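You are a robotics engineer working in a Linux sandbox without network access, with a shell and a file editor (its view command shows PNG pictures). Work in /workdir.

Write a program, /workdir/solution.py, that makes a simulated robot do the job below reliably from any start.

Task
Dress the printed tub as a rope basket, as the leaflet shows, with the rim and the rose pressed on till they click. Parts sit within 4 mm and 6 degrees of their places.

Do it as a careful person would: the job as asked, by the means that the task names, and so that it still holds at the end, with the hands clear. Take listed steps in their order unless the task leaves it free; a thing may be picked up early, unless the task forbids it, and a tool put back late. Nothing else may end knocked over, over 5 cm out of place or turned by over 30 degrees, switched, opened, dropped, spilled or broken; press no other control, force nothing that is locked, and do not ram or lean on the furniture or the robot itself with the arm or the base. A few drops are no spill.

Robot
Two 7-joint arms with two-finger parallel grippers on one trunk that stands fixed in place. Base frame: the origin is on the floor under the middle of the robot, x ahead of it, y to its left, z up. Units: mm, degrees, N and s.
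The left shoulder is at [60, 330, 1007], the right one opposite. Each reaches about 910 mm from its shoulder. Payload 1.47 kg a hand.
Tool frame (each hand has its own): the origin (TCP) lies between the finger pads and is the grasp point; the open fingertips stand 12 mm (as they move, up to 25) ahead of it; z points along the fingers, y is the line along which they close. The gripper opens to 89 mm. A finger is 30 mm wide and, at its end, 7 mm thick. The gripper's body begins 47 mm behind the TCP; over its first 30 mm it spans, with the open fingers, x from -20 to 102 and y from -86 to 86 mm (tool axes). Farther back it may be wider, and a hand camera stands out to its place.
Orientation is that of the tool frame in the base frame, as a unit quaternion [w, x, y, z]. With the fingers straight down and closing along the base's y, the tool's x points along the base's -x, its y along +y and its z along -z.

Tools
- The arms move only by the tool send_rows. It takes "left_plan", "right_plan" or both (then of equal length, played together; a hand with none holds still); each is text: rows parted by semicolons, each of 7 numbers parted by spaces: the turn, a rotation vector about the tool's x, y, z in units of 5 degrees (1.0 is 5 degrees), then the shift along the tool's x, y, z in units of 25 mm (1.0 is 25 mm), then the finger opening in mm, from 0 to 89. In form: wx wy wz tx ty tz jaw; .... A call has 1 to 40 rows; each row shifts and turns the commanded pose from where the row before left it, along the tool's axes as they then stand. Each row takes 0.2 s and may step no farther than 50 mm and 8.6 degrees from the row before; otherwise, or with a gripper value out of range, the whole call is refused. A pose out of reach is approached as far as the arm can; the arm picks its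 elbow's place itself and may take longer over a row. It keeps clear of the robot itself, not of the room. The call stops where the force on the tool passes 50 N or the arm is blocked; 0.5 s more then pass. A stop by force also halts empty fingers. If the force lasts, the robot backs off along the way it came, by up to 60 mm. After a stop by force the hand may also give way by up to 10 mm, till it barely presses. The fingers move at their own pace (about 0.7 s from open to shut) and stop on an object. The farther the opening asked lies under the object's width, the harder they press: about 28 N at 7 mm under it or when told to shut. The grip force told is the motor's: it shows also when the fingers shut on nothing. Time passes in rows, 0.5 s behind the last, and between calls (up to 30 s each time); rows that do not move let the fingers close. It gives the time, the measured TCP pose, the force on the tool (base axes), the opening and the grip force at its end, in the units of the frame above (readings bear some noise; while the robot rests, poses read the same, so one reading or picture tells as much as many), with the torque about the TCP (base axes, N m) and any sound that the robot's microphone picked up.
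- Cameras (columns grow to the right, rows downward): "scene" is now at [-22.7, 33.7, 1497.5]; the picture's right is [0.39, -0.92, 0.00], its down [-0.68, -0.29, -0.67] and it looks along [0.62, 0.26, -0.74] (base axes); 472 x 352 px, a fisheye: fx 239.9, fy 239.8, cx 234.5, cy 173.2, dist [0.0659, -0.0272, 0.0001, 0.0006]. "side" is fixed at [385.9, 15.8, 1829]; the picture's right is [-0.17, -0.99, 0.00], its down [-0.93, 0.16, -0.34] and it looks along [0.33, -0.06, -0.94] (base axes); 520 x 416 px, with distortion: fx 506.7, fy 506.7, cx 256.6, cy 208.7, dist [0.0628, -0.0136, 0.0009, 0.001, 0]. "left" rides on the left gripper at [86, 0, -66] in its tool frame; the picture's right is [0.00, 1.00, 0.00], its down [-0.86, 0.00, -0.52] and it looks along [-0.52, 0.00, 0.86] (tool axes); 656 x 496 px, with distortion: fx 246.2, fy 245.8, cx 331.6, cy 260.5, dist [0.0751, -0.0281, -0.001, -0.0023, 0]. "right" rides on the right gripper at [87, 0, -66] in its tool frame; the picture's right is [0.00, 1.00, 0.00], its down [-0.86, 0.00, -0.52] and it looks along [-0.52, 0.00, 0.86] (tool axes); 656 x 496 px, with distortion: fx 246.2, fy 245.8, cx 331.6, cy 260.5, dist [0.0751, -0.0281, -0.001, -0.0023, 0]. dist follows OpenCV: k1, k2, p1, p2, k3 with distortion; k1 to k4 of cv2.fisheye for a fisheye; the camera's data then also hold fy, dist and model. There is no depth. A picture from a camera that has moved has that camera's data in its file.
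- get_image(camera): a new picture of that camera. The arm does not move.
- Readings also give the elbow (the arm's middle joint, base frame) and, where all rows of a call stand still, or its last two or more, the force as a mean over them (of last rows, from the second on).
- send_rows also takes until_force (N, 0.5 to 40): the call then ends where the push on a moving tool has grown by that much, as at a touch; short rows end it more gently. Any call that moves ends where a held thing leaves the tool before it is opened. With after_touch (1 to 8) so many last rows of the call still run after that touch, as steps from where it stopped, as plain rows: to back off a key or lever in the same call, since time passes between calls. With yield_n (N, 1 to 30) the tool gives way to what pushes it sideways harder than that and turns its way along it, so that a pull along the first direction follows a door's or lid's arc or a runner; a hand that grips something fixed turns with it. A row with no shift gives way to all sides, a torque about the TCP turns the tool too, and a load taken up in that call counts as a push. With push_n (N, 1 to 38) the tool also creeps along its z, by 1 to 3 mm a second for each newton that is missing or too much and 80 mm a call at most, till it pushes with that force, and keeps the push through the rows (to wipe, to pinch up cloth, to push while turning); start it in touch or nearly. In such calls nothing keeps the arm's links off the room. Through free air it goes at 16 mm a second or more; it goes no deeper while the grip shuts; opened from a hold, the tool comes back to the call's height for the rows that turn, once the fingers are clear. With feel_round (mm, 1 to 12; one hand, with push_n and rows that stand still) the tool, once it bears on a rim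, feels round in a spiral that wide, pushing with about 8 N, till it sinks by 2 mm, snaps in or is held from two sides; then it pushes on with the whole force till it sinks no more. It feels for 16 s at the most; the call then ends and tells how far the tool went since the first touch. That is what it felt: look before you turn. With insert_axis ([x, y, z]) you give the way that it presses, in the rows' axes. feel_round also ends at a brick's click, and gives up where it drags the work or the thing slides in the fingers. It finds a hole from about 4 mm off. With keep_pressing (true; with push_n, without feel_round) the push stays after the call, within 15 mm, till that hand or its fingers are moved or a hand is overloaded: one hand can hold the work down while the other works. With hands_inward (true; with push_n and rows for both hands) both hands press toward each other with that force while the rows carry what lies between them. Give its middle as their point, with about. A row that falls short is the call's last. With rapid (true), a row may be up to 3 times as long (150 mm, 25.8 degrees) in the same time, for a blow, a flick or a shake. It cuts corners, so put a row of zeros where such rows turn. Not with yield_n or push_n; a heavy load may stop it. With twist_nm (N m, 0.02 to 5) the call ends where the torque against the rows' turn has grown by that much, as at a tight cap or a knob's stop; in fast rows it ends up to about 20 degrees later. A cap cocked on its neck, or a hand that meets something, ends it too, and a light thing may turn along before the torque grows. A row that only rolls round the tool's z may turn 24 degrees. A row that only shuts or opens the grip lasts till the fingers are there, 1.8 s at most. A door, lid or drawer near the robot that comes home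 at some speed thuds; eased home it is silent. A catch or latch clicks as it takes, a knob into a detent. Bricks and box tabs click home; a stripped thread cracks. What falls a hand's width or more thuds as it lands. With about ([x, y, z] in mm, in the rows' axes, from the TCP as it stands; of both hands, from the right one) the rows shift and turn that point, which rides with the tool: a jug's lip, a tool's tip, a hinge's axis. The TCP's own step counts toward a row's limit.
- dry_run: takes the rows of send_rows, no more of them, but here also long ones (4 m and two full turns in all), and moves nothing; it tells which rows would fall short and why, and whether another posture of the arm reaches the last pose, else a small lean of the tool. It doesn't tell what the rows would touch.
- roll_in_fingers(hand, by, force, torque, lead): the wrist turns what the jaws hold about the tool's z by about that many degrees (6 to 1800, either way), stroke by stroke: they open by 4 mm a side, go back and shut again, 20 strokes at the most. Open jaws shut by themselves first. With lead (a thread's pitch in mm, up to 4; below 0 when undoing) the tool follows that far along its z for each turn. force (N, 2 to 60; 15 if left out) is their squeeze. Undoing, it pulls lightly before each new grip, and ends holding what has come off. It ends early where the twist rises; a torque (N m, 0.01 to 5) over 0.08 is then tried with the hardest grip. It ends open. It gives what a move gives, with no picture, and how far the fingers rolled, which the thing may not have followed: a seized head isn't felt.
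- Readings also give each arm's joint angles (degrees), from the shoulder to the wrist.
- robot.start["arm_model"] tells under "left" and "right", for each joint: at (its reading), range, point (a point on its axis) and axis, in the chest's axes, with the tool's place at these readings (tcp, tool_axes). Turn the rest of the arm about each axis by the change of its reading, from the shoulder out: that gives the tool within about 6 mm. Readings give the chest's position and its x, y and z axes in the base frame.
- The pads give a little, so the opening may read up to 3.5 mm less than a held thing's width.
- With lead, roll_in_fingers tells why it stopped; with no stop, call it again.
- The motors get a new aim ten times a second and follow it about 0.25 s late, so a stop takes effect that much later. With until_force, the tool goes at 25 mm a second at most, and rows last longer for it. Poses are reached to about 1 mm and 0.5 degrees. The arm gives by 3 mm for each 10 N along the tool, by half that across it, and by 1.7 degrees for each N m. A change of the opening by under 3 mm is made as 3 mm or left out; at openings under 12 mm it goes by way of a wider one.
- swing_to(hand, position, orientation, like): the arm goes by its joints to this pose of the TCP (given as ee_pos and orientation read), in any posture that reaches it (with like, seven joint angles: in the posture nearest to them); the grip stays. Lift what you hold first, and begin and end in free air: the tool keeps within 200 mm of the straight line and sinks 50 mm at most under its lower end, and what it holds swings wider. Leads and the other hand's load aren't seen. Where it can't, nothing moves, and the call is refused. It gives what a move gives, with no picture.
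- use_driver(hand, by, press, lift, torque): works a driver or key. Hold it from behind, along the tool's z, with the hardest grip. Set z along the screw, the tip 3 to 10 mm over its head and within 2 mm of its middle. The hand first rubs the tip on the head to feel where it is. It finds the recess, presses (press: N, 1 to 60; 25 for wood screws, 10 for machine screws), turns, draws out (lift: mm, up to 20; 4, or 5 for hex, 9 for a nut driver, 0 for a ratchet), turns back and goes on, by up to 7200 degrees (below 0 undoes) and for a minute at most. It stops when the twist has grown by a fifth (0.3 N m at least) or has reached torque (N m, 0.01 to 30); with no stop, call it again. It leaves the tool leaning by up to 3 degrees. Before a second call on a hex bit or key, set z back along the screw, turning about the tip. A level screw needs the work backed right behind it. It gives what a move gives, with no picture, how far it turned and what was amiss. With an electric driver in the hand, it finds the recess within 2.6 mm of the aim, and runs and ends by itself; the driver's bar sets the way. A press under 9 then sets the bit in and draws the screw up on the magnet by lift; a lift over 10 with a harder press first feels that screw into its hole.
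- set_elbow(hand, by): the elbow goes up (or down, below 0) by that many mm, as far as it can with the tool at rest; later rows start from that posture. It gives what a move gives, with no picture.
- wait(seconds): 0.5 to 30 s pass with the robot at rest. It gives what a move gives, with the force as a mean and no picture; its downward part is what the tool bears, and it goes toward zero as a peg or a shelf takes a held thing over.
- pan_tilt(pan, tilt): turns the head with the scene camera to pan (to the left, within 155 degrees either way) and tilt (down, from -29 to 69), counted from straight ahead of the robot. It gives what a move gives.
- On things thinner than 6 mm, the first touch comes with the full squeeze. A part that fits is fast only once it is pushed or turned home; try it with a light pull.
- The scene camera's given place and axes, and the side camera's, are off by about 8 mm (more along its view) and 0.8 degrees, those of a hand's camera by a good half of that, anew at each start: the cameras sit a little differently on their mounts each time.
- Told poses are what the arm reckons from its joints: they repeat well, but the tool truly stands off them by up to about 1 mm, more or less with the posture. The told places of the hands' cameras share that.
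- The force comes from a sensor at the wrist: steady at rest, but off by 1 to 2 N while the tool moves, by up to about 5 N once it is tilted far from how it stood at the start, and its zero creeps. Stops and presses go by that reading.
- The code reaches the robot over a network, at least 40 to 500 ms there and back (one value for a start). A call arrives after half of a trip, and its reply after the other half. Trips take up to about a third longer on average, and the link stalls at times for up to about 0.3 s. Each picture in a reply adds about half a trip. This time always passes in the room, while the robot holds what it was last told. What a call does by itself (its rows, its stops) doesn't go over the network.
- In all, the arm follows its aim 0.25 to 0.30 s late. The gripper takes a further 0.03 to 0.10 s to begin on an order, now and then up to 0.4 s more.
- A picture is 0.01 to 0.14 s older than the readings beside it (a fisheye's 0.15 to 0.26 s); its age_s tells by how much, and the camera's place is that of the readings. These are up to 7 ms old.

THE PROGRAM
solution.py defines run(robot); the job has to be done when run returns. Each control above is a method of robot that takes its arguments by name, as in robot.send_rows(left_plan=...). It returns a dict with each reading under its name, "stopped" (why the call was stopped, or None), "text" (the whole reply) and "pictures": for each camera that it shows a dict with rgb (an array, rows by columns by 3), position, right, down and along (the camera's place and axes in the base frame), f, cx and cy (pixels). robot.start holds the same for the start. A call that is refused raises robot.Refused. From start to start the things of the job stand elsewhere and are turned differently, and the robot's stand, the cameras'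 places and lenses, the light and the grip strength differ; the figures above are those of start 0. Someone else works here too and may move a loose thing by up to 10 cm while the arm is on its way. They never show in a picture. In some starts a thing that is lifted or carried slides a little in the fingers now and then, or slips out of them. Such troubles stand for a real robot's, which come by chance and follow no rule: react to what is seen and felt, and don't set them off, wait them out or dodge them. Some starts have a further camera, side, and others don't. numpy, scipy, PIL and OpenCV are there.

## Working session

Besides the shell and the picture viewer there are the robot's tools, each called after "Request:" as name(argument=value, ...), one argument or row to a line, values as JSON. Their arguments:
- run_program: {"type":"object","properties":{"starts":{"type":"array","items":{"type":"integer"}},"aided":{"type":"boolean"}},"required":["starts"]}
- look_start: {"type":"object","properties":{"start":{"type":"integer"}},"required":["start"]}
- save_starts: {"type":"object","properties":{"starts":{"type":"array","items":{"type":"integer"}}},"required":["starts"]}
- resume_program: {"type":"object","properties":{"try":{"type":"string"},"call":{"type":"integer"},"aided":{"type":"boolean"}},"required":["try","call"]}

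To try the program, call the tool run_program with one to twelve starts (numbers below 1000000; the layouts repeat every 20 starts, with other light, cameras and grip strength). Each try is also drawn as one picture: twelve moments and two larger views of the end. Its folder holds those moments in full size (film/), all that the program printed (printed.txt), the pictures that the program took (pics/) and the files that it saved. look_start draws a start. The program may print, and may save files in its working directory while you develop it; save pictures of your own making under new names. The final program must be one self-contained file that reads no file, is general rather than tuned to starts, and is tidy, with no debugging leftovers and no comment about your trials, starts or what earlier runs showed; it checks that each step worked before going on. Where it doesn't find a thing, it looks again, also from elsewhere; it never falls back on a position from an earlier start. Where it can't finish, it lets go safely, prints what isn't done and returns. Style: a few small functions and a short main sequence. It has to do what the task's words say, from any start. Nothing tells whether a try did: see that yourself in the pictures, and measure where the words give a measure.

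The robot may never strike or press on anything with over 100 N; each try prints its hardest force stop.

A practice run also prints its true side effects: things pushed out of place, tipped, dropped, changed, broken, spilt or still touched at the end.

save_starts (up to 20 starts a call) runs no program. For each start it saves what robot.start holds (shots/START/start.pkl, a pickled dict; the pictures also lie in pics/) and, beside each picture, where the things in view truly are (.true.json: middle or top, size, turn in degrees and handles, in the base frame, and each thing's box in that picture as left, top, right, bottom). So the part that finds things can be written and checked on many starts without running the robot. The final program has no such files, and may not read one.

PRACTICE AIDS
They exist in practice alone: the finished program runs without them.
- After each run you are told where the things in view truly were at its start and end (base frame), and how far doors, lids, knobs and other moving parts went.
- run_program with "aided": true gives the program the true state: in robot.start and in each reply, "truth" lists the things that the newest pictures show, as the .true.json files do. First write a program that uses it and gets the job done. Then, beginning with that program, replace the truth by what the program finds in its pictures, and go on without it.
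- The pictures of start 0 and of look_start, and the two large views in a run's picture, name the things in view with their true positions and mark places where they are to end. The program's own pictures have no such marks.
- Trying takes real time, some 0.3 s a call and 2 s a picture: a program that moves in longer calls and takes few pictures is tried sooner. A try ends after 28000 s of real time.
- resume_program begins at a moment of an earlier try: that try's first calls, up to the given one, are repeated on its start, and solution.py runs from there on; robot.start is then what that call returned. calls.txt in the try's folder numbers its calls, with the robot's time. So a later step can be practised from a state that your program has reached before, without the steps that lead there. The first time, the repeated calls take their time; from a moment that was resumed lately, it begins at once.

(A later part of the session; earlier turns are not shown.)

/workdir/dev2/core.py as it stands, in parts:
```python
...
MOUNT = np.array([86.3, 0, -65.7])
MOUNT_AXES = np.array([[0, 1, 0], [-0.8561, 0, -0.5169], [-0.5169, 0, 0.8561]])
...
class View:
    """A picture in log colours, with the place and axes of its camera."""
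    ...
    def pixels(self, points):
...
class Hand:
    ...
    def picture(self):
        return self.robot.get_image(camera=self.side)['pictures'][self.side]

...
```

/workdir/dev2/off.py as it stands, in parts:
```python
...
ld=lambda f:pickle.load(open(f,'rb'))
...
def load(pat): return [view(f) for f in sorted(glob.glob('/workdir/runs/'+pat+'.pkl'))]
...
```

```bash
cd /workdir/dev2; cat > t10.py <<'E'
from off import *
def err(m):
    tw=MOUNT_AXES.T@m[1]; return np.r_[(m[0]-MOUNT)@tw.T, Rotation.from_matrix(tw).as_rotvec(degrees=True)]
if __name__=='__main__':
  for run in sorted(glob.glob('/workdir/runs/03[12]_start*')):
    print(run[-11:],*[err(ld(sorted(glob.glob(run+'/*_%s_braid.pkl'%s))[0])['mount']) for s in 'lr'])
  sides = [([15, 51.5, -1], [15, 51.5, 11]), ([15, 52.5, -17], [15, 52.5, -6]),([15, 46.5, 11.7], [15, 50.5, 11.7]), ([-12, 44.3, 11.9], [12, 44.3, 11.9]),([-13.9, 44.3, -18], [-13.9, 44.3, 9])]
  pts = np.vstack([np.linspace(a, b, 8) * [1, s, 1] for a, b in sides for s in (1, -1)])
  ims=[]
  for v in load('032_start33/00[12]*')+load('032_start33/005*'):
    m=ld(sorted(glob.glob('/workdir/runs/032_start33/*_l_braid.pkl'))[0])['mount']
    w=View(v.picture,*m); im=cv2.resize((255*(v.picture['rgb']/255.)**.6).astype(np.uint8),None,fx=2,fy=2,interpolation=cv2.INTER_CUBIC)
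    for u,q in zip(*w.pixels(pts)): cv2.circle(im,(int(u*2+.5),int(q*2+.5)),1,(255,0,255),-1)
    ims.append(im[520:900])
  cv2.imwrite('/workdir/v/a.png',np.vstack(ims[:2])[...,::-1])
E
python t10.py
```

```text
031_start10 [-6.8  1.   6.  -0.   0.2  0.5] [ 0.1  2.4 -5.1  0.  -0.1  0. ]
031_start11 [-6.3 -1.9  6.2 -0.7  0.3 -0. ] [ 2.   0.1  1.2 -0.3 -0.1  0.1]
031_start12 [-0.9 -0.8 -3.  -0.1 -0.   0. ] [-1.8 -3.7  2.4 -0.1  0.1 -0.2]
031_start13 [-1.2  0.9  1.  -0.1 -0.1  0.3] [-4.  -0.4 -1.4 -0.1  0.3 -0.2]
031_start14 [-3.3  1.3  4.8  0.1  0.1  0.1] [-0.2 -0.4 -1.8 -0.  -0.2 -0. ]
031_start15 [ 6.   0.8 -5.8  0.2 -0.2  0.2] [ 5.2  0.4 -4.5  0.2 -0.5 -0.1]
031_start16 [ 2.2 -2.1  8.3  0.2 -0.1  0. ] [-0.1 -4.7 -8.2 -0.3 -0.1 -0.3]
031_start17 [ 2.9 -2.8 -0.3 -0.3 -0.1  0.1] [-0.9 -2.5 -2.3 -0.2 -0.  -0.1]
031_start18 [-1.6  0.8  8.7  0.3  0.   0.2] [-0.4  4.1  5.2  0.4 -0.1 -0.3]
031_start19 [ 2.   0.8  5.7 -0.1 -0.2  0.4] [-1.7  2.   1.7  0.2 -0.  -0.1]
032_start14 [-3.3  1.2  4.7  0.1  0.1  0.2] [-0.1 -0.3 -1.6 -0.  -0.1 -0.1]
032_start15 [ 6.   1.1 -5.8  0.1 -0.2  0.1] [ 5.2  0.3 -4.5  0.3 -0.4 -0.1]
032_start16 [ 2.1 -1.9  8.1  0.2 -0.2 -0.1] [-0.1 -4.8 -8.2 -0.3 -0.2 -0.3]
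032_start22 [-3.2  0.8  6.5  0.3  0.  -0. ] [ 3.  -0.6 -5.2  0.4 -0.2 -0.4]
032_start24 [ 3.3  4.  -4.4  0.7 -0.1  0.4] [ 1.9  0.4 -0.1 -0.3 -0.2  0.2]
032_start25 [ 2.4  0.7  2.  -0.1 -0.4  0.6] [ 4.   1.3 -4.3  0.1 -0.  -0.1]
032_start28 [-1.6  4.1  1.   0.4  0.2  0.1] [ 1.6 -3.  -0.7 -0.5 -0.1  0.1]
032_start29 [-2.2 -1.7  1.7 -0.1  0.2 -0.3] [-2.  -3.4  1.5 -0.2  0.  -0.4]
032_start33 [ 5.3  2.3  0.7 -1.9  1.4 -0.7] [-2.1 -1.5  7.2  0.2 -0.1 -0.4]
032_start39 [-1.9 -1.3  3.3  0.3 -0.1 -0.3] [ 2.2  2.2 -0.3 -0.4 -0.3  0.2]
```

View /workdir/v/a.png

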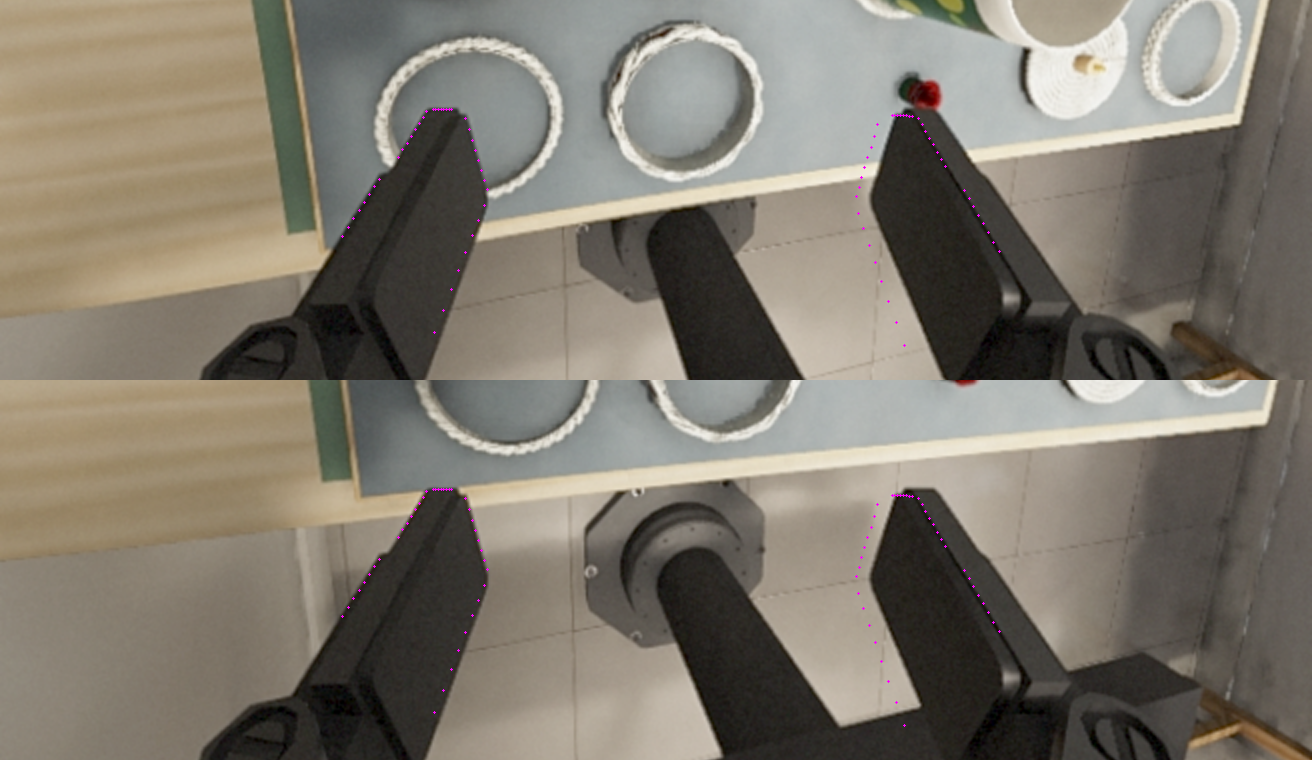

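```bash
cd /workdir/dev2 && ls && wc -l core.py && sed -n 1,330p core.py
```

```text
core.py
core_v1.py
dbg.py
e1.py
e2.py
lg.sh
mk.sh
mkstate.py
off.py
res.py
show.py
sm.sh
states.py
t1.py
t10.py
t2.py
t3.py
t4.py
t5.py
t6.py
t7.py
t8.py
t9.py
x1.py
610 core.py
"""Dresses the printed tub as a rope basket, guided by the two hand cameras.

Lengths are in mm and angles in degrees. A pose of a round thing is (x, y, z, tilt about x,
tilt about y) of the middle of its underside.
"""
from collections import namedtuple
from itertools import product

import cv2
import numpy as np
from scipy.ndimage import maximum_filter
from scipy.spatial.transform import Rotation

ORDER = ['braid', 'braid', 'plait', 'pearl', 'plait', 'braid', 'rim', 'lid', 'rose']
HOOPS = ORDER[:6]
PRESSED = {'rim': (89, 138), 'rose': (14, 186)}  # opening of the pressing fingers, height of the part's top
UP, FLAT = np.array([0., 0, 1]), np.array([1., 1, 0])
RANDOM = np.random.default_rng(0)

# An outline is a list of circles: radius, height on the side toward the camera, height on the
# far side (NONE where it is hidden), and how the colour inside differs from that outside.
WARM, RED, DARK = np.array([[7, 0, -7], [2, -2, 0], [-1.5, -1.5, -1.5]])
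ANY, NONE = None, np.nan
BARE_TUB = [(44.5, 134.7, 134.8, DARK), (45.4, NONE, 134.4, ANY)]
TUB_WITH_RIM = [(57.6, 126.6, 133.6, RED), (46.6, 138, 133, -RED)]
TUB_UNDER_LID = [(56.5, 132, NONE, RED), (46.5, 139, NONE, -RED)]
TUB_WITH_LID = [(8.3, 142.1, 154.3, WARM), (54.8, 136.6, NONE, -RED), (56.5, 131, NONE, RED)]
TUB_WITH_ROSE = [(11.6, 166.7, 178.3, RED)]
HELD_ROSE = [(9.6, 8.6, NONE, RED), (11.5, -0.3, NONE, DARK)]
TOPS = [BARE_TUB] * 7 + [TUB_WITH_RIM, TUB_WITH_LID, TUB_WITH_ROSE]  # before each step, and at the end
TUB_FOOT, TUB_TOP, PRINT_TOP = 8, 165, 112

# The fingers take a part `pinch` from its axis, their tips `grip` over its underside, where it is
# `width` thick. It meets the tub `meets` over the board and then sinks freely by `sinks`.
Part = namedtuple('Part', 'height radius pinch grip width meets sinks outline')
PARTS = {
    'braid': Part(25, 59, 54, 15, 9, 135, 15, [(58.1, 3.1, 22, WARM), (57.9, 3, 22.5, -DARK), (50.2, 21.7, 0.6, -WARM)]),
    'plait': Part(12, 59, 54, 5, 9, 135, 5, [(58.2, 2.3, 8.6, WARM), (57.8, 3, 8.6, -DARK), (50.5, 10.2, 0.5, -WARM)]),
    'pearl': Part(14, 59, 54, 6, 9, 135, 6, [(58.7, 5.3, 8.4, WARM), (57.3, 3.5, 9, -DARK), (50.7, 11.6, 0, -WARM)]),
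    'rim': Part(16, 58, 51, 6, 13, 135, 4, [(56.7, 9, 13, RED), (45.5, 14.7, 11.8, -RED)]),
    'lid': Part(32, 56, 0, 18, 18, 138, 7, [(55.4, 6.4, 10.5, WARM), (55.3, 8.6, 10.8, -DARK), (8.2, 10.7, 23.7, WARM)]),
    'rose': Part(27, 16, 0, 6, 31, 163, 6.3, [(11.6, 10.7, 22.3, RED)]),
}
Found = namedtuple('Found', 'score kind pose')

# The hand, in its tool frame.
FINGERTIP = np.array([0, 0, 24.4])
MOUNT = np.array([86.3, 0, -65.7])
MOUNT_AXES = np.array([[0, 1, 0], [-0.8561, 0, -0.5169], [-0.5169, 0, 0.8561]])
BODY = np.mgrid[-20:110:4j, -86:86:5j, -47:-140:3j].reshape(3, -1).T
LOOKOUTS = [(600, 300), (690, 270), (540, 170), (620, 430)]
HOVER, CARRY = 22, 45


class Mishap(Exception):
    """A step did not work out and has to be tried again."""


def turn(axis, degrees):
    return Rotation.from_euler(axis, degrees, degrees=True).as_matrix()


def attitude(heading, lean=0, roll=0):
    """Fingers down, their tips leaning toward the heading, rolled about their own axis."""
    return turn('z', heading) @ turn('y', 180 - lean) @ turn('z', roll)


def azimuth(vector):
    return np.degrees(np.arctan2(vector[1], vector[0]))


def wrap(degrees):
    return (degrees + 180) % 360 - 180


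def apart(a, b):
    """Distance as seen from above."""
    return np.linalg.norm(a[..., :2] - b[..., :2], axis=-1)


def frames(poses):
    return Rotation.from_rotvec(poses[..., 3:5] @ np.eye(2, 3), degrees=True).as_matrix()


def spokes(count):
    angles = np.linspace(0, 2 * np.pi, count, endpoint=False)
    return np.stack([np.cos(angles), np.sin(angles), 0 * angles], 1)


# ---------------------------------------------------------------- seeing

class View:
    """A picture in log colours, with the place and axes of its camera."""

    def __init__(self, picture, eye, axes):
        self.picture, self.eye, self.axes = picture, eye, axes
        self.log = np.log(cv2.GaussianBlur(picture['rgb'].astype(np.float32), (0, 0), 0.7) + 8)

    def pixels(self, points):
        lens, k = self.picture, [float(v) for v in self.picture['dist']]
        x, y, z = np.moveaxis(((points - self.eye) @ self.axes.T).astype(np.float32), -1, 0)
        x, y = x / np.maximum(z, 1), y / np.maximum(z, 1)
        r2 = np.minimum(x * x + y * y, 3)
        scale = 1 + r2 * (k[0] + r2 * k[1]) + 2 * (k[2] * y + k[3] * x)
        return (np.float32(lens['f'] * (x * scale + k[3] * r2) + lens['cx']),
                np.float32(lens['fy'] * (y * scale + k[2] * r2) + lens['cy']))

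    def colour(self, points):
        return cv2.remap(self.log, *self.pixels(points), cv2.INTER_LINEAR, borderValue=[np.nan] * 3)

    def contrast(self, inner, outer, hue):
        """How clearly the inner points differ from the outer ones by this hue, from -1 to 1."""
        change = self.colour(inner) - self.colour(outer)
        amount = 3 * np.linalg.norm(change, axis=-1) if hue is ANY else change @ hue
        return np.nan_to_num(amount / (1 + abs(amount)))


def match(views, outline, poses, gap, count=72):
    """The mean contrast across each circle of the outline (rows) at each pose (columns)."""
    axes = frames(poses)
    out = spokes(count) @ axes.transpose(0, 2, 1)
    scores = np.zeros((len(outline), len(poses)))
    for view in views:
        facing = np.einsum('nki,ni->nk', out, view.eye - poses[:, :3])
        for score, (radius, near, far, hue) in zip(scores, outline):
            z = np.where(facing > radius, near, far)
            used = np.isfinite(z)
            points = poses[:, None, :3] + radius * out + np.nan_to_num(z)[..., None] * axes[:, None, :, 2]
            score += (used * view.contrast(points - gap * out, points + gap * out, hue)).sum(1) / (used.sum(1) + 1)
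    return scores / len(views)


def search(score, guess, spread, gaps=(3, 0.8), rounds=18):
    """Cross-entropy search for the best score, sampling ever closer to the edges."""
    mean, cov = np.array(guess, float), np.diag(np.square(spread, dtype=float))
    for gap in np.geomspace(*gaps, rounds):
        tries = RANDOM.multivariate_normal(mean, cov, 200)
        best = tries[np.argsort(-score(tries, gap))[:25]]
        cov = 0.3 * cov + 0.7 * (best - mean).T @ (best - mean) / len(best)
        mean = best.mean(0)
    return mean


def fit(views, outline, guess, spread):
    """The best pose near the guess and its score, in which no circle may be missing.

    The z of the guess is that of the lowest point, so that a tilt lifts the middle."""
    guess, scale = np.r_[guess, 0, 0][:5], np.maximum(spread, 0.1)

    def rested(poses):
        return poses + outline[0][0] * np.sin(np.radians(np.hypot(poses[:, 3:4], poses[:, 4:]))) * np.eye(5)[2]

    def score(poses, gap):
        return match(views, outline, rested(poses), gap).mean(0) - 0.002 * np.log1p(((poses - guess) / scale) ** 2).sum(1)

    pose = rested(search(score, guess, spread)[None])
    circles = match(views, outline, pose, 1.5)
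    return pose[0], min(circles.mean(), 3 * circles.min())


def scan(views, outline, heights, count):
    """The likeliest level poses of an outline at these heights, anywhere before the robot."""
    poses = np.moveaxis(np.meshgrid(heights, np.r_[400:850:5.5], np.r_[-600:600:5.5], indexing='ij'), 0, -1)
    poses = poses @ np.eye(5)[[2, 0, 1]]
    scores = np.array([match(views, outline, layer.reshape(-1, 5), 3, 20).mean(0) for layer in poses])
    scores = scores.reshape(poses.shape[:3])
    scores[scores < maximum_filter(scores, 7)] = -1
    return list(poses.reshape(-1, 5)[np.argsort(-scores, None)[:count]])


def calibrate(pictures):
    """The camera's true place and axes on the hand, from the outline of the open fingers."""
    sides = [([15, 51.5, -1], [15, 51.5, 11], [0, 1, 0]), ([15, 52.5, -17], [15, 52.5, -6], [0, 1, 0]),
             ([15, 46.5, 11.7], [15, 50.5, 11.7], [0, 0, 1]), ([-12, 44.3, 11.9], [12, 44.3, 11.9], [0, -1, 0]),
             ([-13.9, 44.3, -18], [-13.9, 44.3, 9], [0, -1, 0])]
    points = np.vstack([np.linspace(a, b, 8) * [1, s, 1] for a, b, _ in sides for s in (1, -1)])
    out = np.vstack([np.tile(normal, (8, 1)) * [1, s, 1] for _, _, normal in sides for s in (1, -1)])
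    view = View(dict(pictures[0], rgb=np.max([p['rgb'] for p in pictures], 0)), MOUNT, MOUNT_AXES)

    def score(errors, gap):
        seen = points + np.cross(np.radians(errors[:, None, 3:]), points - MOUNT) - errors[:, None, :3]
        return view.contrast(seen - gap * out, seen + gap * out, DARK / 3).mean(1) - 0.006 * (errors[:, 3:] ** 2).sum(1)

    errors = np.array([search(score, np.zeros(6), [5, 4, 6, 0.3, 0.3, 0.3], (5, 0.6), 30) for _ in range(4)])
    error = errors[np.argmax(score(errors, 0.6))]
    twist = Rotation.from_rotvec(error[3:], degrees=True).as_matrix()
    return MOUNT + error[:3] @ twist, MOUNT_AXES @ twist


def beaded(view, pose):
    """Whether a hoop shows the rhythm of the 26 pearls."""
    light = view.colour((pose[:3] + (58 * spokes(240) + 7 * UP) @ frames(pose).T)[None])[0].mean(-1)
    rhythm = abs(np.fft.rfft(np.nan_to_num(light, nan=np.nan_to_num(light).mean())))
    return rhythm[25:28].max() > 4 * np.median(rhythm[16:36])


def beside_tub(view, pose, part, tub):
    """Whether a part at this pose would be neither in the tub's place nor hidden behind it."""
    sight = np.linspace(pose[:3], view.eye, 40)
    return apart(pose, tub) > part.radius + 40 and all((apart(sight, tub) > 62) | (sight[:, 2] > tub[2] + 150))


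def survey(views, kinds, tub, give=0, guesses=()):
    """The loose parts of these kinds that the views show, the surest first."""
    found, kept = [], []
    for view, kind in product(views, dict.fromkeys(kinds)):
        part, tilt = PARTS[kind], 4 * (kind != 'rose')
        for guess in [*guesses, *scan([view], part.outline, [tub[2]], 4)]:
            pose, score = fit([view], part.outline, guess, [5, 5, give, tilt, tilt])
            sure = score > {'rim': 0.35, 'rose': 0.28}.get(kind, 0.2)
            if sure and beside_tub(view, pose, part, tub) and (kind not in HOOPS or beaded(view, pose) == (kind == 'pearl')):
                found.append(Found(score + (kind == 'rim'), kind, pose))
    for new in sorted(found, key=lambda f: -f.score):
        if all(apart(new.pose, f.pose) > 25 for f in kept) and sum(f.kind == new.kind for f in kept) < kinds.count(new.kind):
            kept.append(new)
    return kept


def covered_height(view, tub):
    """How far up the tub its green and yellow print is hidden by hoops."""
    tub, heights = fit([view], BARE_TUB, tub, [3, 3, 0, 0, 0])[0][:3], np.arange(TUB_FOOT, PRINT_TOP)
    front = spokes(72)[np.r_[-7:8]] @ turn('z', azimuth(view.eye - tub)).T
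    printed = view.colour(tub + 50 * front + heights[:, None, None] * UP) @ [-1, 2, -1] > 0.35
    return min(heights[printed.mean(1) > 0.5], default=PRINT_TOP)


def fallen_rose(view, pose, tub):
    """Seen from straight above, only a fallen rose shows its green base. Gives its bloom's place and direction."""
    points = pose[:3] + np.mgrid[-35:36, -35:36, 13:14].reshape(3, -1).T
    points = points[apart(points, tub) > 62]
    redness = view.colour(points[None])[0] @ [1, -1, 0]
    bloom, base = points[redness > 0.5], points[redness < -0.4]
    if len(bloom) < 150:
        raise Mishap('the rose is not where it was')
    return (bloom.mean(0), bloom.mean(0) - base.mean(0)) if len(base) > 80 else None


# ---------------------------------------------------------------- moving

class Hand:
    def __init__(self, robot, side):
        self.robot, self.side, self.sign, self.jaw = robot, side, 1 if side == 'left' else -1, 89
        self.shoulder = np.array([60., 330 * self.sign, 1007])
        self.mount, self.gripped = (MOUNT, MOUNT_AXES), None
        self.read(robot.start)

    def read(self, reply):
        self.pos = np.array(reply[self.side + '_ee_pos'], float)
        self.rot = Rotation.from_quat(np.roll(reply[self.side + '_orientation'], -1)).as_matrix()
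        self.width, self.push = reply[self.side + '_gripper_width'], reply[self.side + '_contact_force'][2]
        self.stopped, self.snapped = bool(reply.get('stopped')), 'snap' in reply['text']

    def bearing(self, pos):
        return azimuth(pos - self.shoulder)

    def roll(self, pos, rot):
        """Roughly the angle of the last wrist joint."""
        return wrap(azimuth(rot[:, 1]) + 90 - self.bearing(pos))

    def reaches(self, pos, rot):
        x, y, z = pos - 247 * rot[:, 2] - self.shoulder
        return np.hypot(np.hypot(x, z) - 76, y) < 638 and abs(self.roll(pos, rot)) < 166

    def move(self, pos=None, rot=None, jaw=None, step=40, rest=1, touch=None):
        """Goes straight to a pose, or till it touches with that force, turning the way the wrist allows."""
        pos, rot = self.pos if pos is None else pos, self.rot if rot is None else rot
        self.jaw = self.jaw if jaw is None else jaw
        spin = self.bearing(pos) + self.roll(pos, rot) - self.bearing(self.pos) - self.roll(self.pos, self.rot)
        tilt = Rotation.from_matrix(self.rot.T @ turn('z', -spin) @ rot)
        count = min(40 - rest, 1 + int(max(np.linalg.norm(pos - self.pos) / step, (abs(spin) + np.degrees(tilt.magnitude())) / 8)))
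        path = [turn('z', spin * t) @ self.rot @ Rotation.from_rotvec(t * tilt.as_rotvec()).as_matrix()
                for t in np.linspace(0, 1, count + 1)]
        rows = [[*Rotation.from_matrix(a.T @ b).as_rotvec(degrees=True) / 5, *(pos - self.pos) @ a / count / 25]
                for a, b in zip(path, path[1:])] + [[0] * 6] * rest
        plan = '; '.join(' '.join('%.4f' % value for value in [*row, self.jaw]) for row in rows)
        self.read(self.robot.send_rows(**{self.side + '_plan': plan}, **({'until_force': touch} if touch else {})))
        if self.jaw == 0 and self.width < 3:
            raise Mishap('the fingers are empty')
        if not touch and np.linalg.norm(pos - self.pos) > 8:
            raise Mishap('the %s hand fell short' % self.side)

    def go_to_lookout(self, number=0, swing=False):
        x, y = LOOKOUTS[number % len(LOOKOUTS)]
        pos, rot = np.array([x, y * self.sign, 1010.]), turn('x', -15 * self.sign) @ attitude(0, 20, 180)
        if swing:
            quaternion = np.roll(Rotation.from_matrix(rot).as_quat(), 1)
            self.read(self.robot.swing_to(hand=self.side, position=pos.tolist(), orientation=quaternion.tolist(),
                                          like=[0, 0, 0, 110, 0, 50, 0]))
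        self.move(pos, rot, 89, rest=2)

    def picture(self):
        return self.robot.get_image(camera=self.side)['pictures'][self.side]

    def look(self):
        eye, axes = self.mount
        return View(self.picture(), self.pos + self.rot @ eye, axes @ self.rot.T)

    def wake(self):
        """Goes to the lookout and calibrates the camera on the way."""
        pictures = [self.robot.start['pictures'][self.side]]
        for number in (1, 0):
            self.go_to_lookout(number, swing=number == 1)
            pictures.append(self.picture())
        self.mount = calibrate(pictures)

    def withdraw(self, board):
        """Lets go, rises clear of everything and returns to the lookout."""
        if self.jaw == 0:
            self.move(jaw=self.width + 15, rest=2)
        try:
            self.move(self.pos + max(15, board + 215 - self.pos[2]) * UP, step=25, rest=0)
            self.go_to_lookout()
        except Mishap:
            self.go_to_lookout(swing=True)

    def press(self):
        """Presses straight down till something snaps or resists, then eases off. Tells whether it snapped."""
        start, sent = self.pos, np.zeros(3)
        for _ in range(8):
            aim = start * FLAT + (self.pos[2] - 4) * UP
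            sent += aim - self.pos
            self.move(aim, step=2)
            if self.snapped or self.push > 36 or start[2] - self.pos[2] > 7:
                break
        snapped = self.snapped
        self.move(self.pos - sent, step=6, touch=40)
        return snapped


def grasp(hand, part, heading, lean=0):
```

```bash
cd /workdir/dev2 && sed -n 330,760p core.py
```

```text
def grasp(hand, part, heading, lean=0):
    """How the hand holds a level part: the TCP from the middle of its underside, and the tool's axes."""
    rot = attitude(heading, lean, 90 * hand.sign) if part.pinch else attitude(heading, 16 + lean)
    return turn('z', heading) @ [-part.pinch, 0, part.grip] - rot @ FINGERTIP, rot


def room(pos, rot, opening, tub, others):
    """The least clearance of the gripper from the tub and of the fingertips from other parts."""
    tips = pos + (FINGERTIP + [[x, y * (opening / 2 + 7), 0] for x in (-15, 0, 15) for y in (-1, 1)]) @ rot.T
    body = np.vstack([pos + BODY @ rot.T, tips])
    gaps = [*apart(body[body[:, 2] < tub[2] + TUB_TOP], tub) - 62]
    return min(gaps + [apart(tips, other.pose).min() - PARTS[other.kind].radius for other in others])


def home_heading(hand, part, tub):
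    """The heading at which the hand reaches over the tub most easily."""
    return hand.bearing(tub) + (0 if part.pinch else 27 * hand.sign)


def plan_route(hand, part, pose, heading, tub):
    """The tool's poses from the grasp, low over the board and up beside the tub, to over its top."""
    offset, rot = grasp(hand, part, heading)
    home = home_heading(hand, part, tub)
    top = (tub[2] + part.meets + HOVER) * UP
    for lean in range(5):  # a slight lean, where the arm needs it to reach
        top_offset, top_rot = grasp(hand, part, home + np.clip(heading - home, -10, 10), lean)
        if hand.reaches(tub * FLAT + top + top_offset, top_rot):
            break
    axes, lifted = frames(pose), pose[:3] + CARRY * UP
    beside = tub * FLAT + (pose[:3] - tub) * FLAT * min(1, 160 / apart(pose, tub))
    return [(pose[:3] + axes @ offset, axes @ rot), (lifted + axes @ offset, axes @ rot),
            (beside + lifted[2] * UP + offset, rot), (beside + top + offset, rot), (tub * FLAT + top + top_offset, top_rot)]


def choose_grasp(hands, kind, parts, tub):
    """The part, hand and heading that leave room to spare and turn the part least."""
    part, options = PARTS[kind], []
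    for target, hand, change in product([f for f in parts if f.kind == kind], hands, range(-180, 180, 10)):
        heading, others = home_heading(hand, part, tub) + change, [f for f in parts if f is not target]
        route = plan_route(hand, part, target.pose, heading, tub)
        clearance = min(room(*route[0], part.width + 18, tub, others), room(*route[2], part.width, tub, []))
        if all(hand.reaches(*pose) for pose in route) and clearance > -10:
            crossing = max(0, hand.sign * (tub[1] - target.pose[1]))
            options.append((abs(change) + 20 * max(0, 6 - clearance) + crossing - 100 * target.score, target, hand, heading))
    if not options:
        raise Mishap('no %s is in sight and reach' % kind)
    return min(options, key=lambda option: option[0])[1:]


def choose_rose_grasp(hands, bloom, way, tub):
    """The hand and pose for a fallen rose, and whether it can be stood up from there or only moved."""
    for change, hand in product((0, 12, -12, 180, 90, -90), hands):
        rot, square = attitude(azimuth(-way) + change), abs(change) < 90
        pos = (bloom + way * (0.7 if square else -0.3)) * FLAT + (tub[2] + 4) * UP - rot @ FINGERTIP
        if hand.reaches(pos, rot) and hand.reaches(pos + 165 * UP, rot) and room(pos, rot, 50, tub, []) > 0:
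            return hand, (pos, rot), square
    raise Mishap('the fallen rose is out of reach')


# ---------------------------------------------------------------- the job

class Job:
    def __init__(self, hands):
        self.hands, self.step, self.tub = hands, 0, None
        self.places, self.levels, self.snapped = [], [], set()

    @property
    def kind(self):
        return ORDER[self.step]

    @property
    def stack(self):
        """The height of the hoops on the tub once this step is done."""
        return TUB_FOOT + sum(PARTS[kind].height for kind in HOOPS[:self.step + 1])

    def nearest_hand(self, pos):
        return min(self.hands, key=lambda hand: apart(hand.shoulder, pos))

    def look_round(self, attempt):
        for hand in self.hands if attempt else ():
            hand.go_to_lookout(attempt)
        return [hand.look() for hand in self.hands]

    def find_board(self, views):
        """The height of the board, from the red rim that lies on it."""
        outline = PARTS['rim'].outline
        pose, score = max((fit([view], outline, guess, [6, 6, 12, 0, 0]) for view in views
                           for guess in scan([view], outline, np.r_[640:860:25], 2)), key=lambda result: result[1])
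        if score < 0.5:
            raise Mishap('the rim is not to be seen')
        self.tub = pose[2] * UP

    def find_tub(self, views, outline, least=0.3):
        pose, score = fit(views, outline, self.tub, [4, 4, 0, 0, 0])
        if score < least:
            pose, score = max((fit(views, outline, guess, [4, 4, 0, 0, 0]) for guess in scan(views, outline, [self.tub[2]], 3)),
                              key=lambda result: result[1])
        if score < least:
            raise Mishap('the tub is not to be seen')
        self.tub = pose[:3]

    def in_place(self, views):
        """Whether the part of this step sits on the tub."""
        if self.kind in HOOPS:
            self.find_tub(views, BARE_TUB)
            return min(covered_height(view, self.tub) for view in views) > min(PRINT_TOP, self.stack) - 5.5
        pose, score = fit(views, TOPS[self.step + 1], self.tub, [4, 4, 0, 0, 0])
        return score > 0.33 and (self.kind in self.snapped or apart(pose, self.tub) < 8)

    def approach(self, hand, target, heading):
        """Hovers over the part, looking again till it lies where it is expected. Gives the route."""
        part = PARTS[target.kind]
        pos, rot = plan_route(hand, part, target.pose, heading, self.tub)[0]
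        hand.move(pos * FLAT + (self.tub[2] + 215) * UP, rot, part.width + 18, rest=0)
        pos, rot = plan_route(hand, part, target.pose, heading, self.tub)[1]
        hand.move(pos - part.grip * UP, rot, rest=2)
        guess = np.r_[target.pose[:2], self.tub[2], target.pose[3:]]
        seen = survey([hand.look()], ORDER[self.step:], self.tub, 2.5 * (target.kind != 'rose'), [guess])
        pose = next((f.pose for f in seen if f.kind == target.kind and apart(f.pose, target.pose) < 15), None)
        if pose is None:
            raise Mishap('the %s is not where it was' % target.kind)
        if np.hypot(*pose[3:]) < 3 and abs(pose[2] - self.tub[2]) < 5:
            pose[2:] = self.tub[2], 0, 0
            self.places.append(pose[:3])
        return plan_route(hand, part, pose, heading, self.tub)

    def pick(self, hand, pose):
        pos, rot = pose
        hand.move(pos - 25 * rot[:, 2], rot, step=15)
        hand.move(pos, rot, step=5, rest=2, touch=5)
        if np.linalg.norm(hand.pos - pos) > 3:
            raise Mishap('the fingers met something')
        hand.move(jaw=0, rest=3)
        hand.gripped = hand.width
        if abs(hand.width - PARTS[self.kind].width) > 4:
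            raise Mishap('the grasp is not right')

    def aim(self, hand, held):
        """Where the hand has to be for the held part to meet the tub, from a look at both."""
        view, under = hand.look(), hand.pos + hand.rot @ held
        self.find_tub([view], TUB_UNDER_LID if self.kind == 'lid' else TOPS[self.step])
        if self.kind == 'rose':
            under, score = fit([view], HELD_ROSE, under, [1.5, 1.5, 0, 0, 0])
            if score < 0.5 or abs(hand.width - hand.gripped) > 0.6:
                raise Mishap('the rose has turned in the fingers')
        return hand.pos + self.tub + PARTS[self.kind].meets * UP - under[:3]

    def seat(self, hand, hover):
        """Centres the held part over the tub and lowers it, feeling whether it goes in."""
        part, (pos, rot) = PARTS[self.kind], hover
        held = rot.T @ (self.tub + (part.meets + HOVER) * UP - pos)
        hand.move(pos, rot, rest=2)
        for probe in ([0, 0, 0], [0, 0, 0], [2, 0, 0], [-2, 0, 0], [0, 2, 0], [0, -2, 0]):
            meets = self.aim(hand, held)
            if self.kind == 'rose':
                hand.move(meets + 4 * UP, rot, step=8, rest=2)
                meets = self.aim(hand, held)
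            hand.move(meets + probe + (4 if self.kind == 'rose' else 8) * UP, rot, step=15)
            hand.move(meets + probe - (part.sinks + 4) * UP, rot, step=1.5, touch=4)
            sunk = meets[2] - hand.pos[2]
            if sunk > part.sinks / 2:
                if self.kind in HOOPS and hand.stopped:  # the inner finger stands on the tub's lip
                    self.levels.append(self.tub[2] + part.sinks - sunk - 0.5)
                    self.tub[2] = np.median(self.levels)
                if self.kind != 'rose':
                    return hand.move(hand.pos + (2.5 + max(0, sunk - part.sinks)) * UP)
                if hand.press():
                    return self.snapped.add('rose')
            hand.move(hand.pos * FLAT + pos[2] * UP, step=5, rest=2)
        raise Mishap('the %s does not go on' % self.kind)

    def put_on(self, parts):
        """Fetches the part of this step and sets it on the tub."""
        target, hand, heading = choose_grasp(self.hands, self.kind, parts, self.tub)
        passed = []
        try:
            route = self.approach(hand, target, heading)
            self.pick(hand, route[0])
            for pose, following in zip(route, route[1:]):
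                passed.append(pose)
                hand.move(*following, step=25, rest=0)
            self.seat(hand, route[-1])
        except Mishap:
            if passed and hand.width > 3:
                put_back(hand, passed)
            raise
        finally:
            hand.withdraw(self.tub[2])

    def stand_rose(self, rose):
        """Looks at the rose from above and, if it has fallen, stands it on a free place. Tells whether it had."""
        hand = self.nearest_hand(rose.pose)
        rot = attitude(hand.bearing(rose.pose[:3]), 20, 180)
        hand.move((rose.pose[:3] - rot @ MOUNT) * FLAT + (self.tub[2] + 215) * UP, rot, rest=2)
        fallen = fallen_rose(hand.look(), rose.pose, self.tub)
        hand.go_to_lookout()
        if fallen:
            hand, (pos, rot), square = choose_rose_grasp(self.hands, *fallen, self.tub)
            place = min(self.places, key=lambda p: apart(p, hand.shoulder))
            tipped = attitude(hand.bearing(place) - 30 * hand.sign, 65 * square, 180)
            try:
                hand.move(pos + 165 * UP, rot, 50)
                self.pick(hand, (pos, rot))
                hand.move(pos + 165 * UP, rot, step=25, rest=0)
                hand.move(place + 195 * UP, tipped, step=25, rest=0)
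                hand.move(place + 60 * UP, tipped, step=25)
                hand.move(place + 22 * UP, tipped, step=1.5, touch=3)
            finally:
                hand.withdraw(self.tub[2])
        return bool(fallen)

    def poke(self, hand, outline, jaw, aside, high, low):
        """Lowers the rear edge of the fingertips at the tub, between two heights, till it touches."""
        rot = attitude(-15 * hand.sign, 15, 180)
        hand.move(self.tub + [-12, 0, high + 70], rot, jaw, rest=2)
        self.find_tub([hand.look()], outline)
        pos = self.tub - rot @ [-15, aside * hand.sign, 12 if jaw == 89 else FINGERTIP[2]]
        hand.move(pos + high * UP, rot, step=15)
        hand.move(pos + low * UP, rot, step=2, touch=4)

    def press_home(self):
        """Presses the rim or the rose, which lies in its place, till it snaps."""
        hand, (jaw, top) = self.hands[0 if self.tub[1] > -20 else 1], PRESSED[self.kind]
        try:
            self.poke(hand, TOPS[self.step + 1], jaw, 0, top + 9, top - 5)
            if not hand.press():
                raise Mishap('the %s does not snap' % self.kind)
            self.snapped.add(self.kind)
        finally:
            hand.withdraw(self.tub[2])

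    def sweep(self):
        """Strokes down either side of the tub with a finger, to free a hoop that hangs there."""
        for hand in self.hands:
            try:
                self.poke(hand, BARE_TUB, 40, 33.5, 150, max(75, self.stack + 2))
            finally:
                hand.withdraw(self.tub[2])

    def work(self, attempt):
        """Looks at how things stand and does the next thing that is due."""
        views = self.look_round(attempt)
        if self.tub is None:
            self.find_board(views)
        while self.in_place(views):
            if self.kind in PRESSED and self.kind not in self.snapped:
                return self.press_home()
            self.step += 1
            if self.step == len(ORDER):
                return
        self.find_tub(views, TOPS[self.step])
        parts = survey(views, ORDER[self.step:], self.tub)
        loose = [part for part in parts if part.kind == self.kind]
        if self.kind in HOOPS and len(loose) < ORDER[self.step:].count(self.kind) and attempt < 3:
            self.sweep()
            raise Mishap('a %s hoop was neither loose nor in its place' % self.kind)
        if not (self.kind == 'rose' and loose and self.stand_rose(loose[0])):
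            self.put_on(parts)


def put_back(hand, route):
    """Carries a held part back along its route and lowers it till it touches."""
    for pos, rot in route[:0:-1]:
        hand.move(pos, rot, step=25)
    hand.move(route[0][0] - 2 * UP, route[0][1], step=3, touch=4)


def run(robot):
    hands = [Hand(robot, 'left'), Hand(robot, 'right')]
    for hand in hands:
        hand.wake()
    job, tries, lookout = Job(hands), [], 0
    while job.step < len(ORDER) and tries.count(job.step) < 9:
        tries.append(job.step)
        try:
            job.work(lookout)
            lookout = 0
        except (Mishap, robot.Refused) as mishap:
            print('Trying again:', mishap)
            lookout += 1
    print('Not done: ' + ', '.join(ORDER[job.step:]) if job.step < len(ORDER) else 'The basket is dressed.')
```

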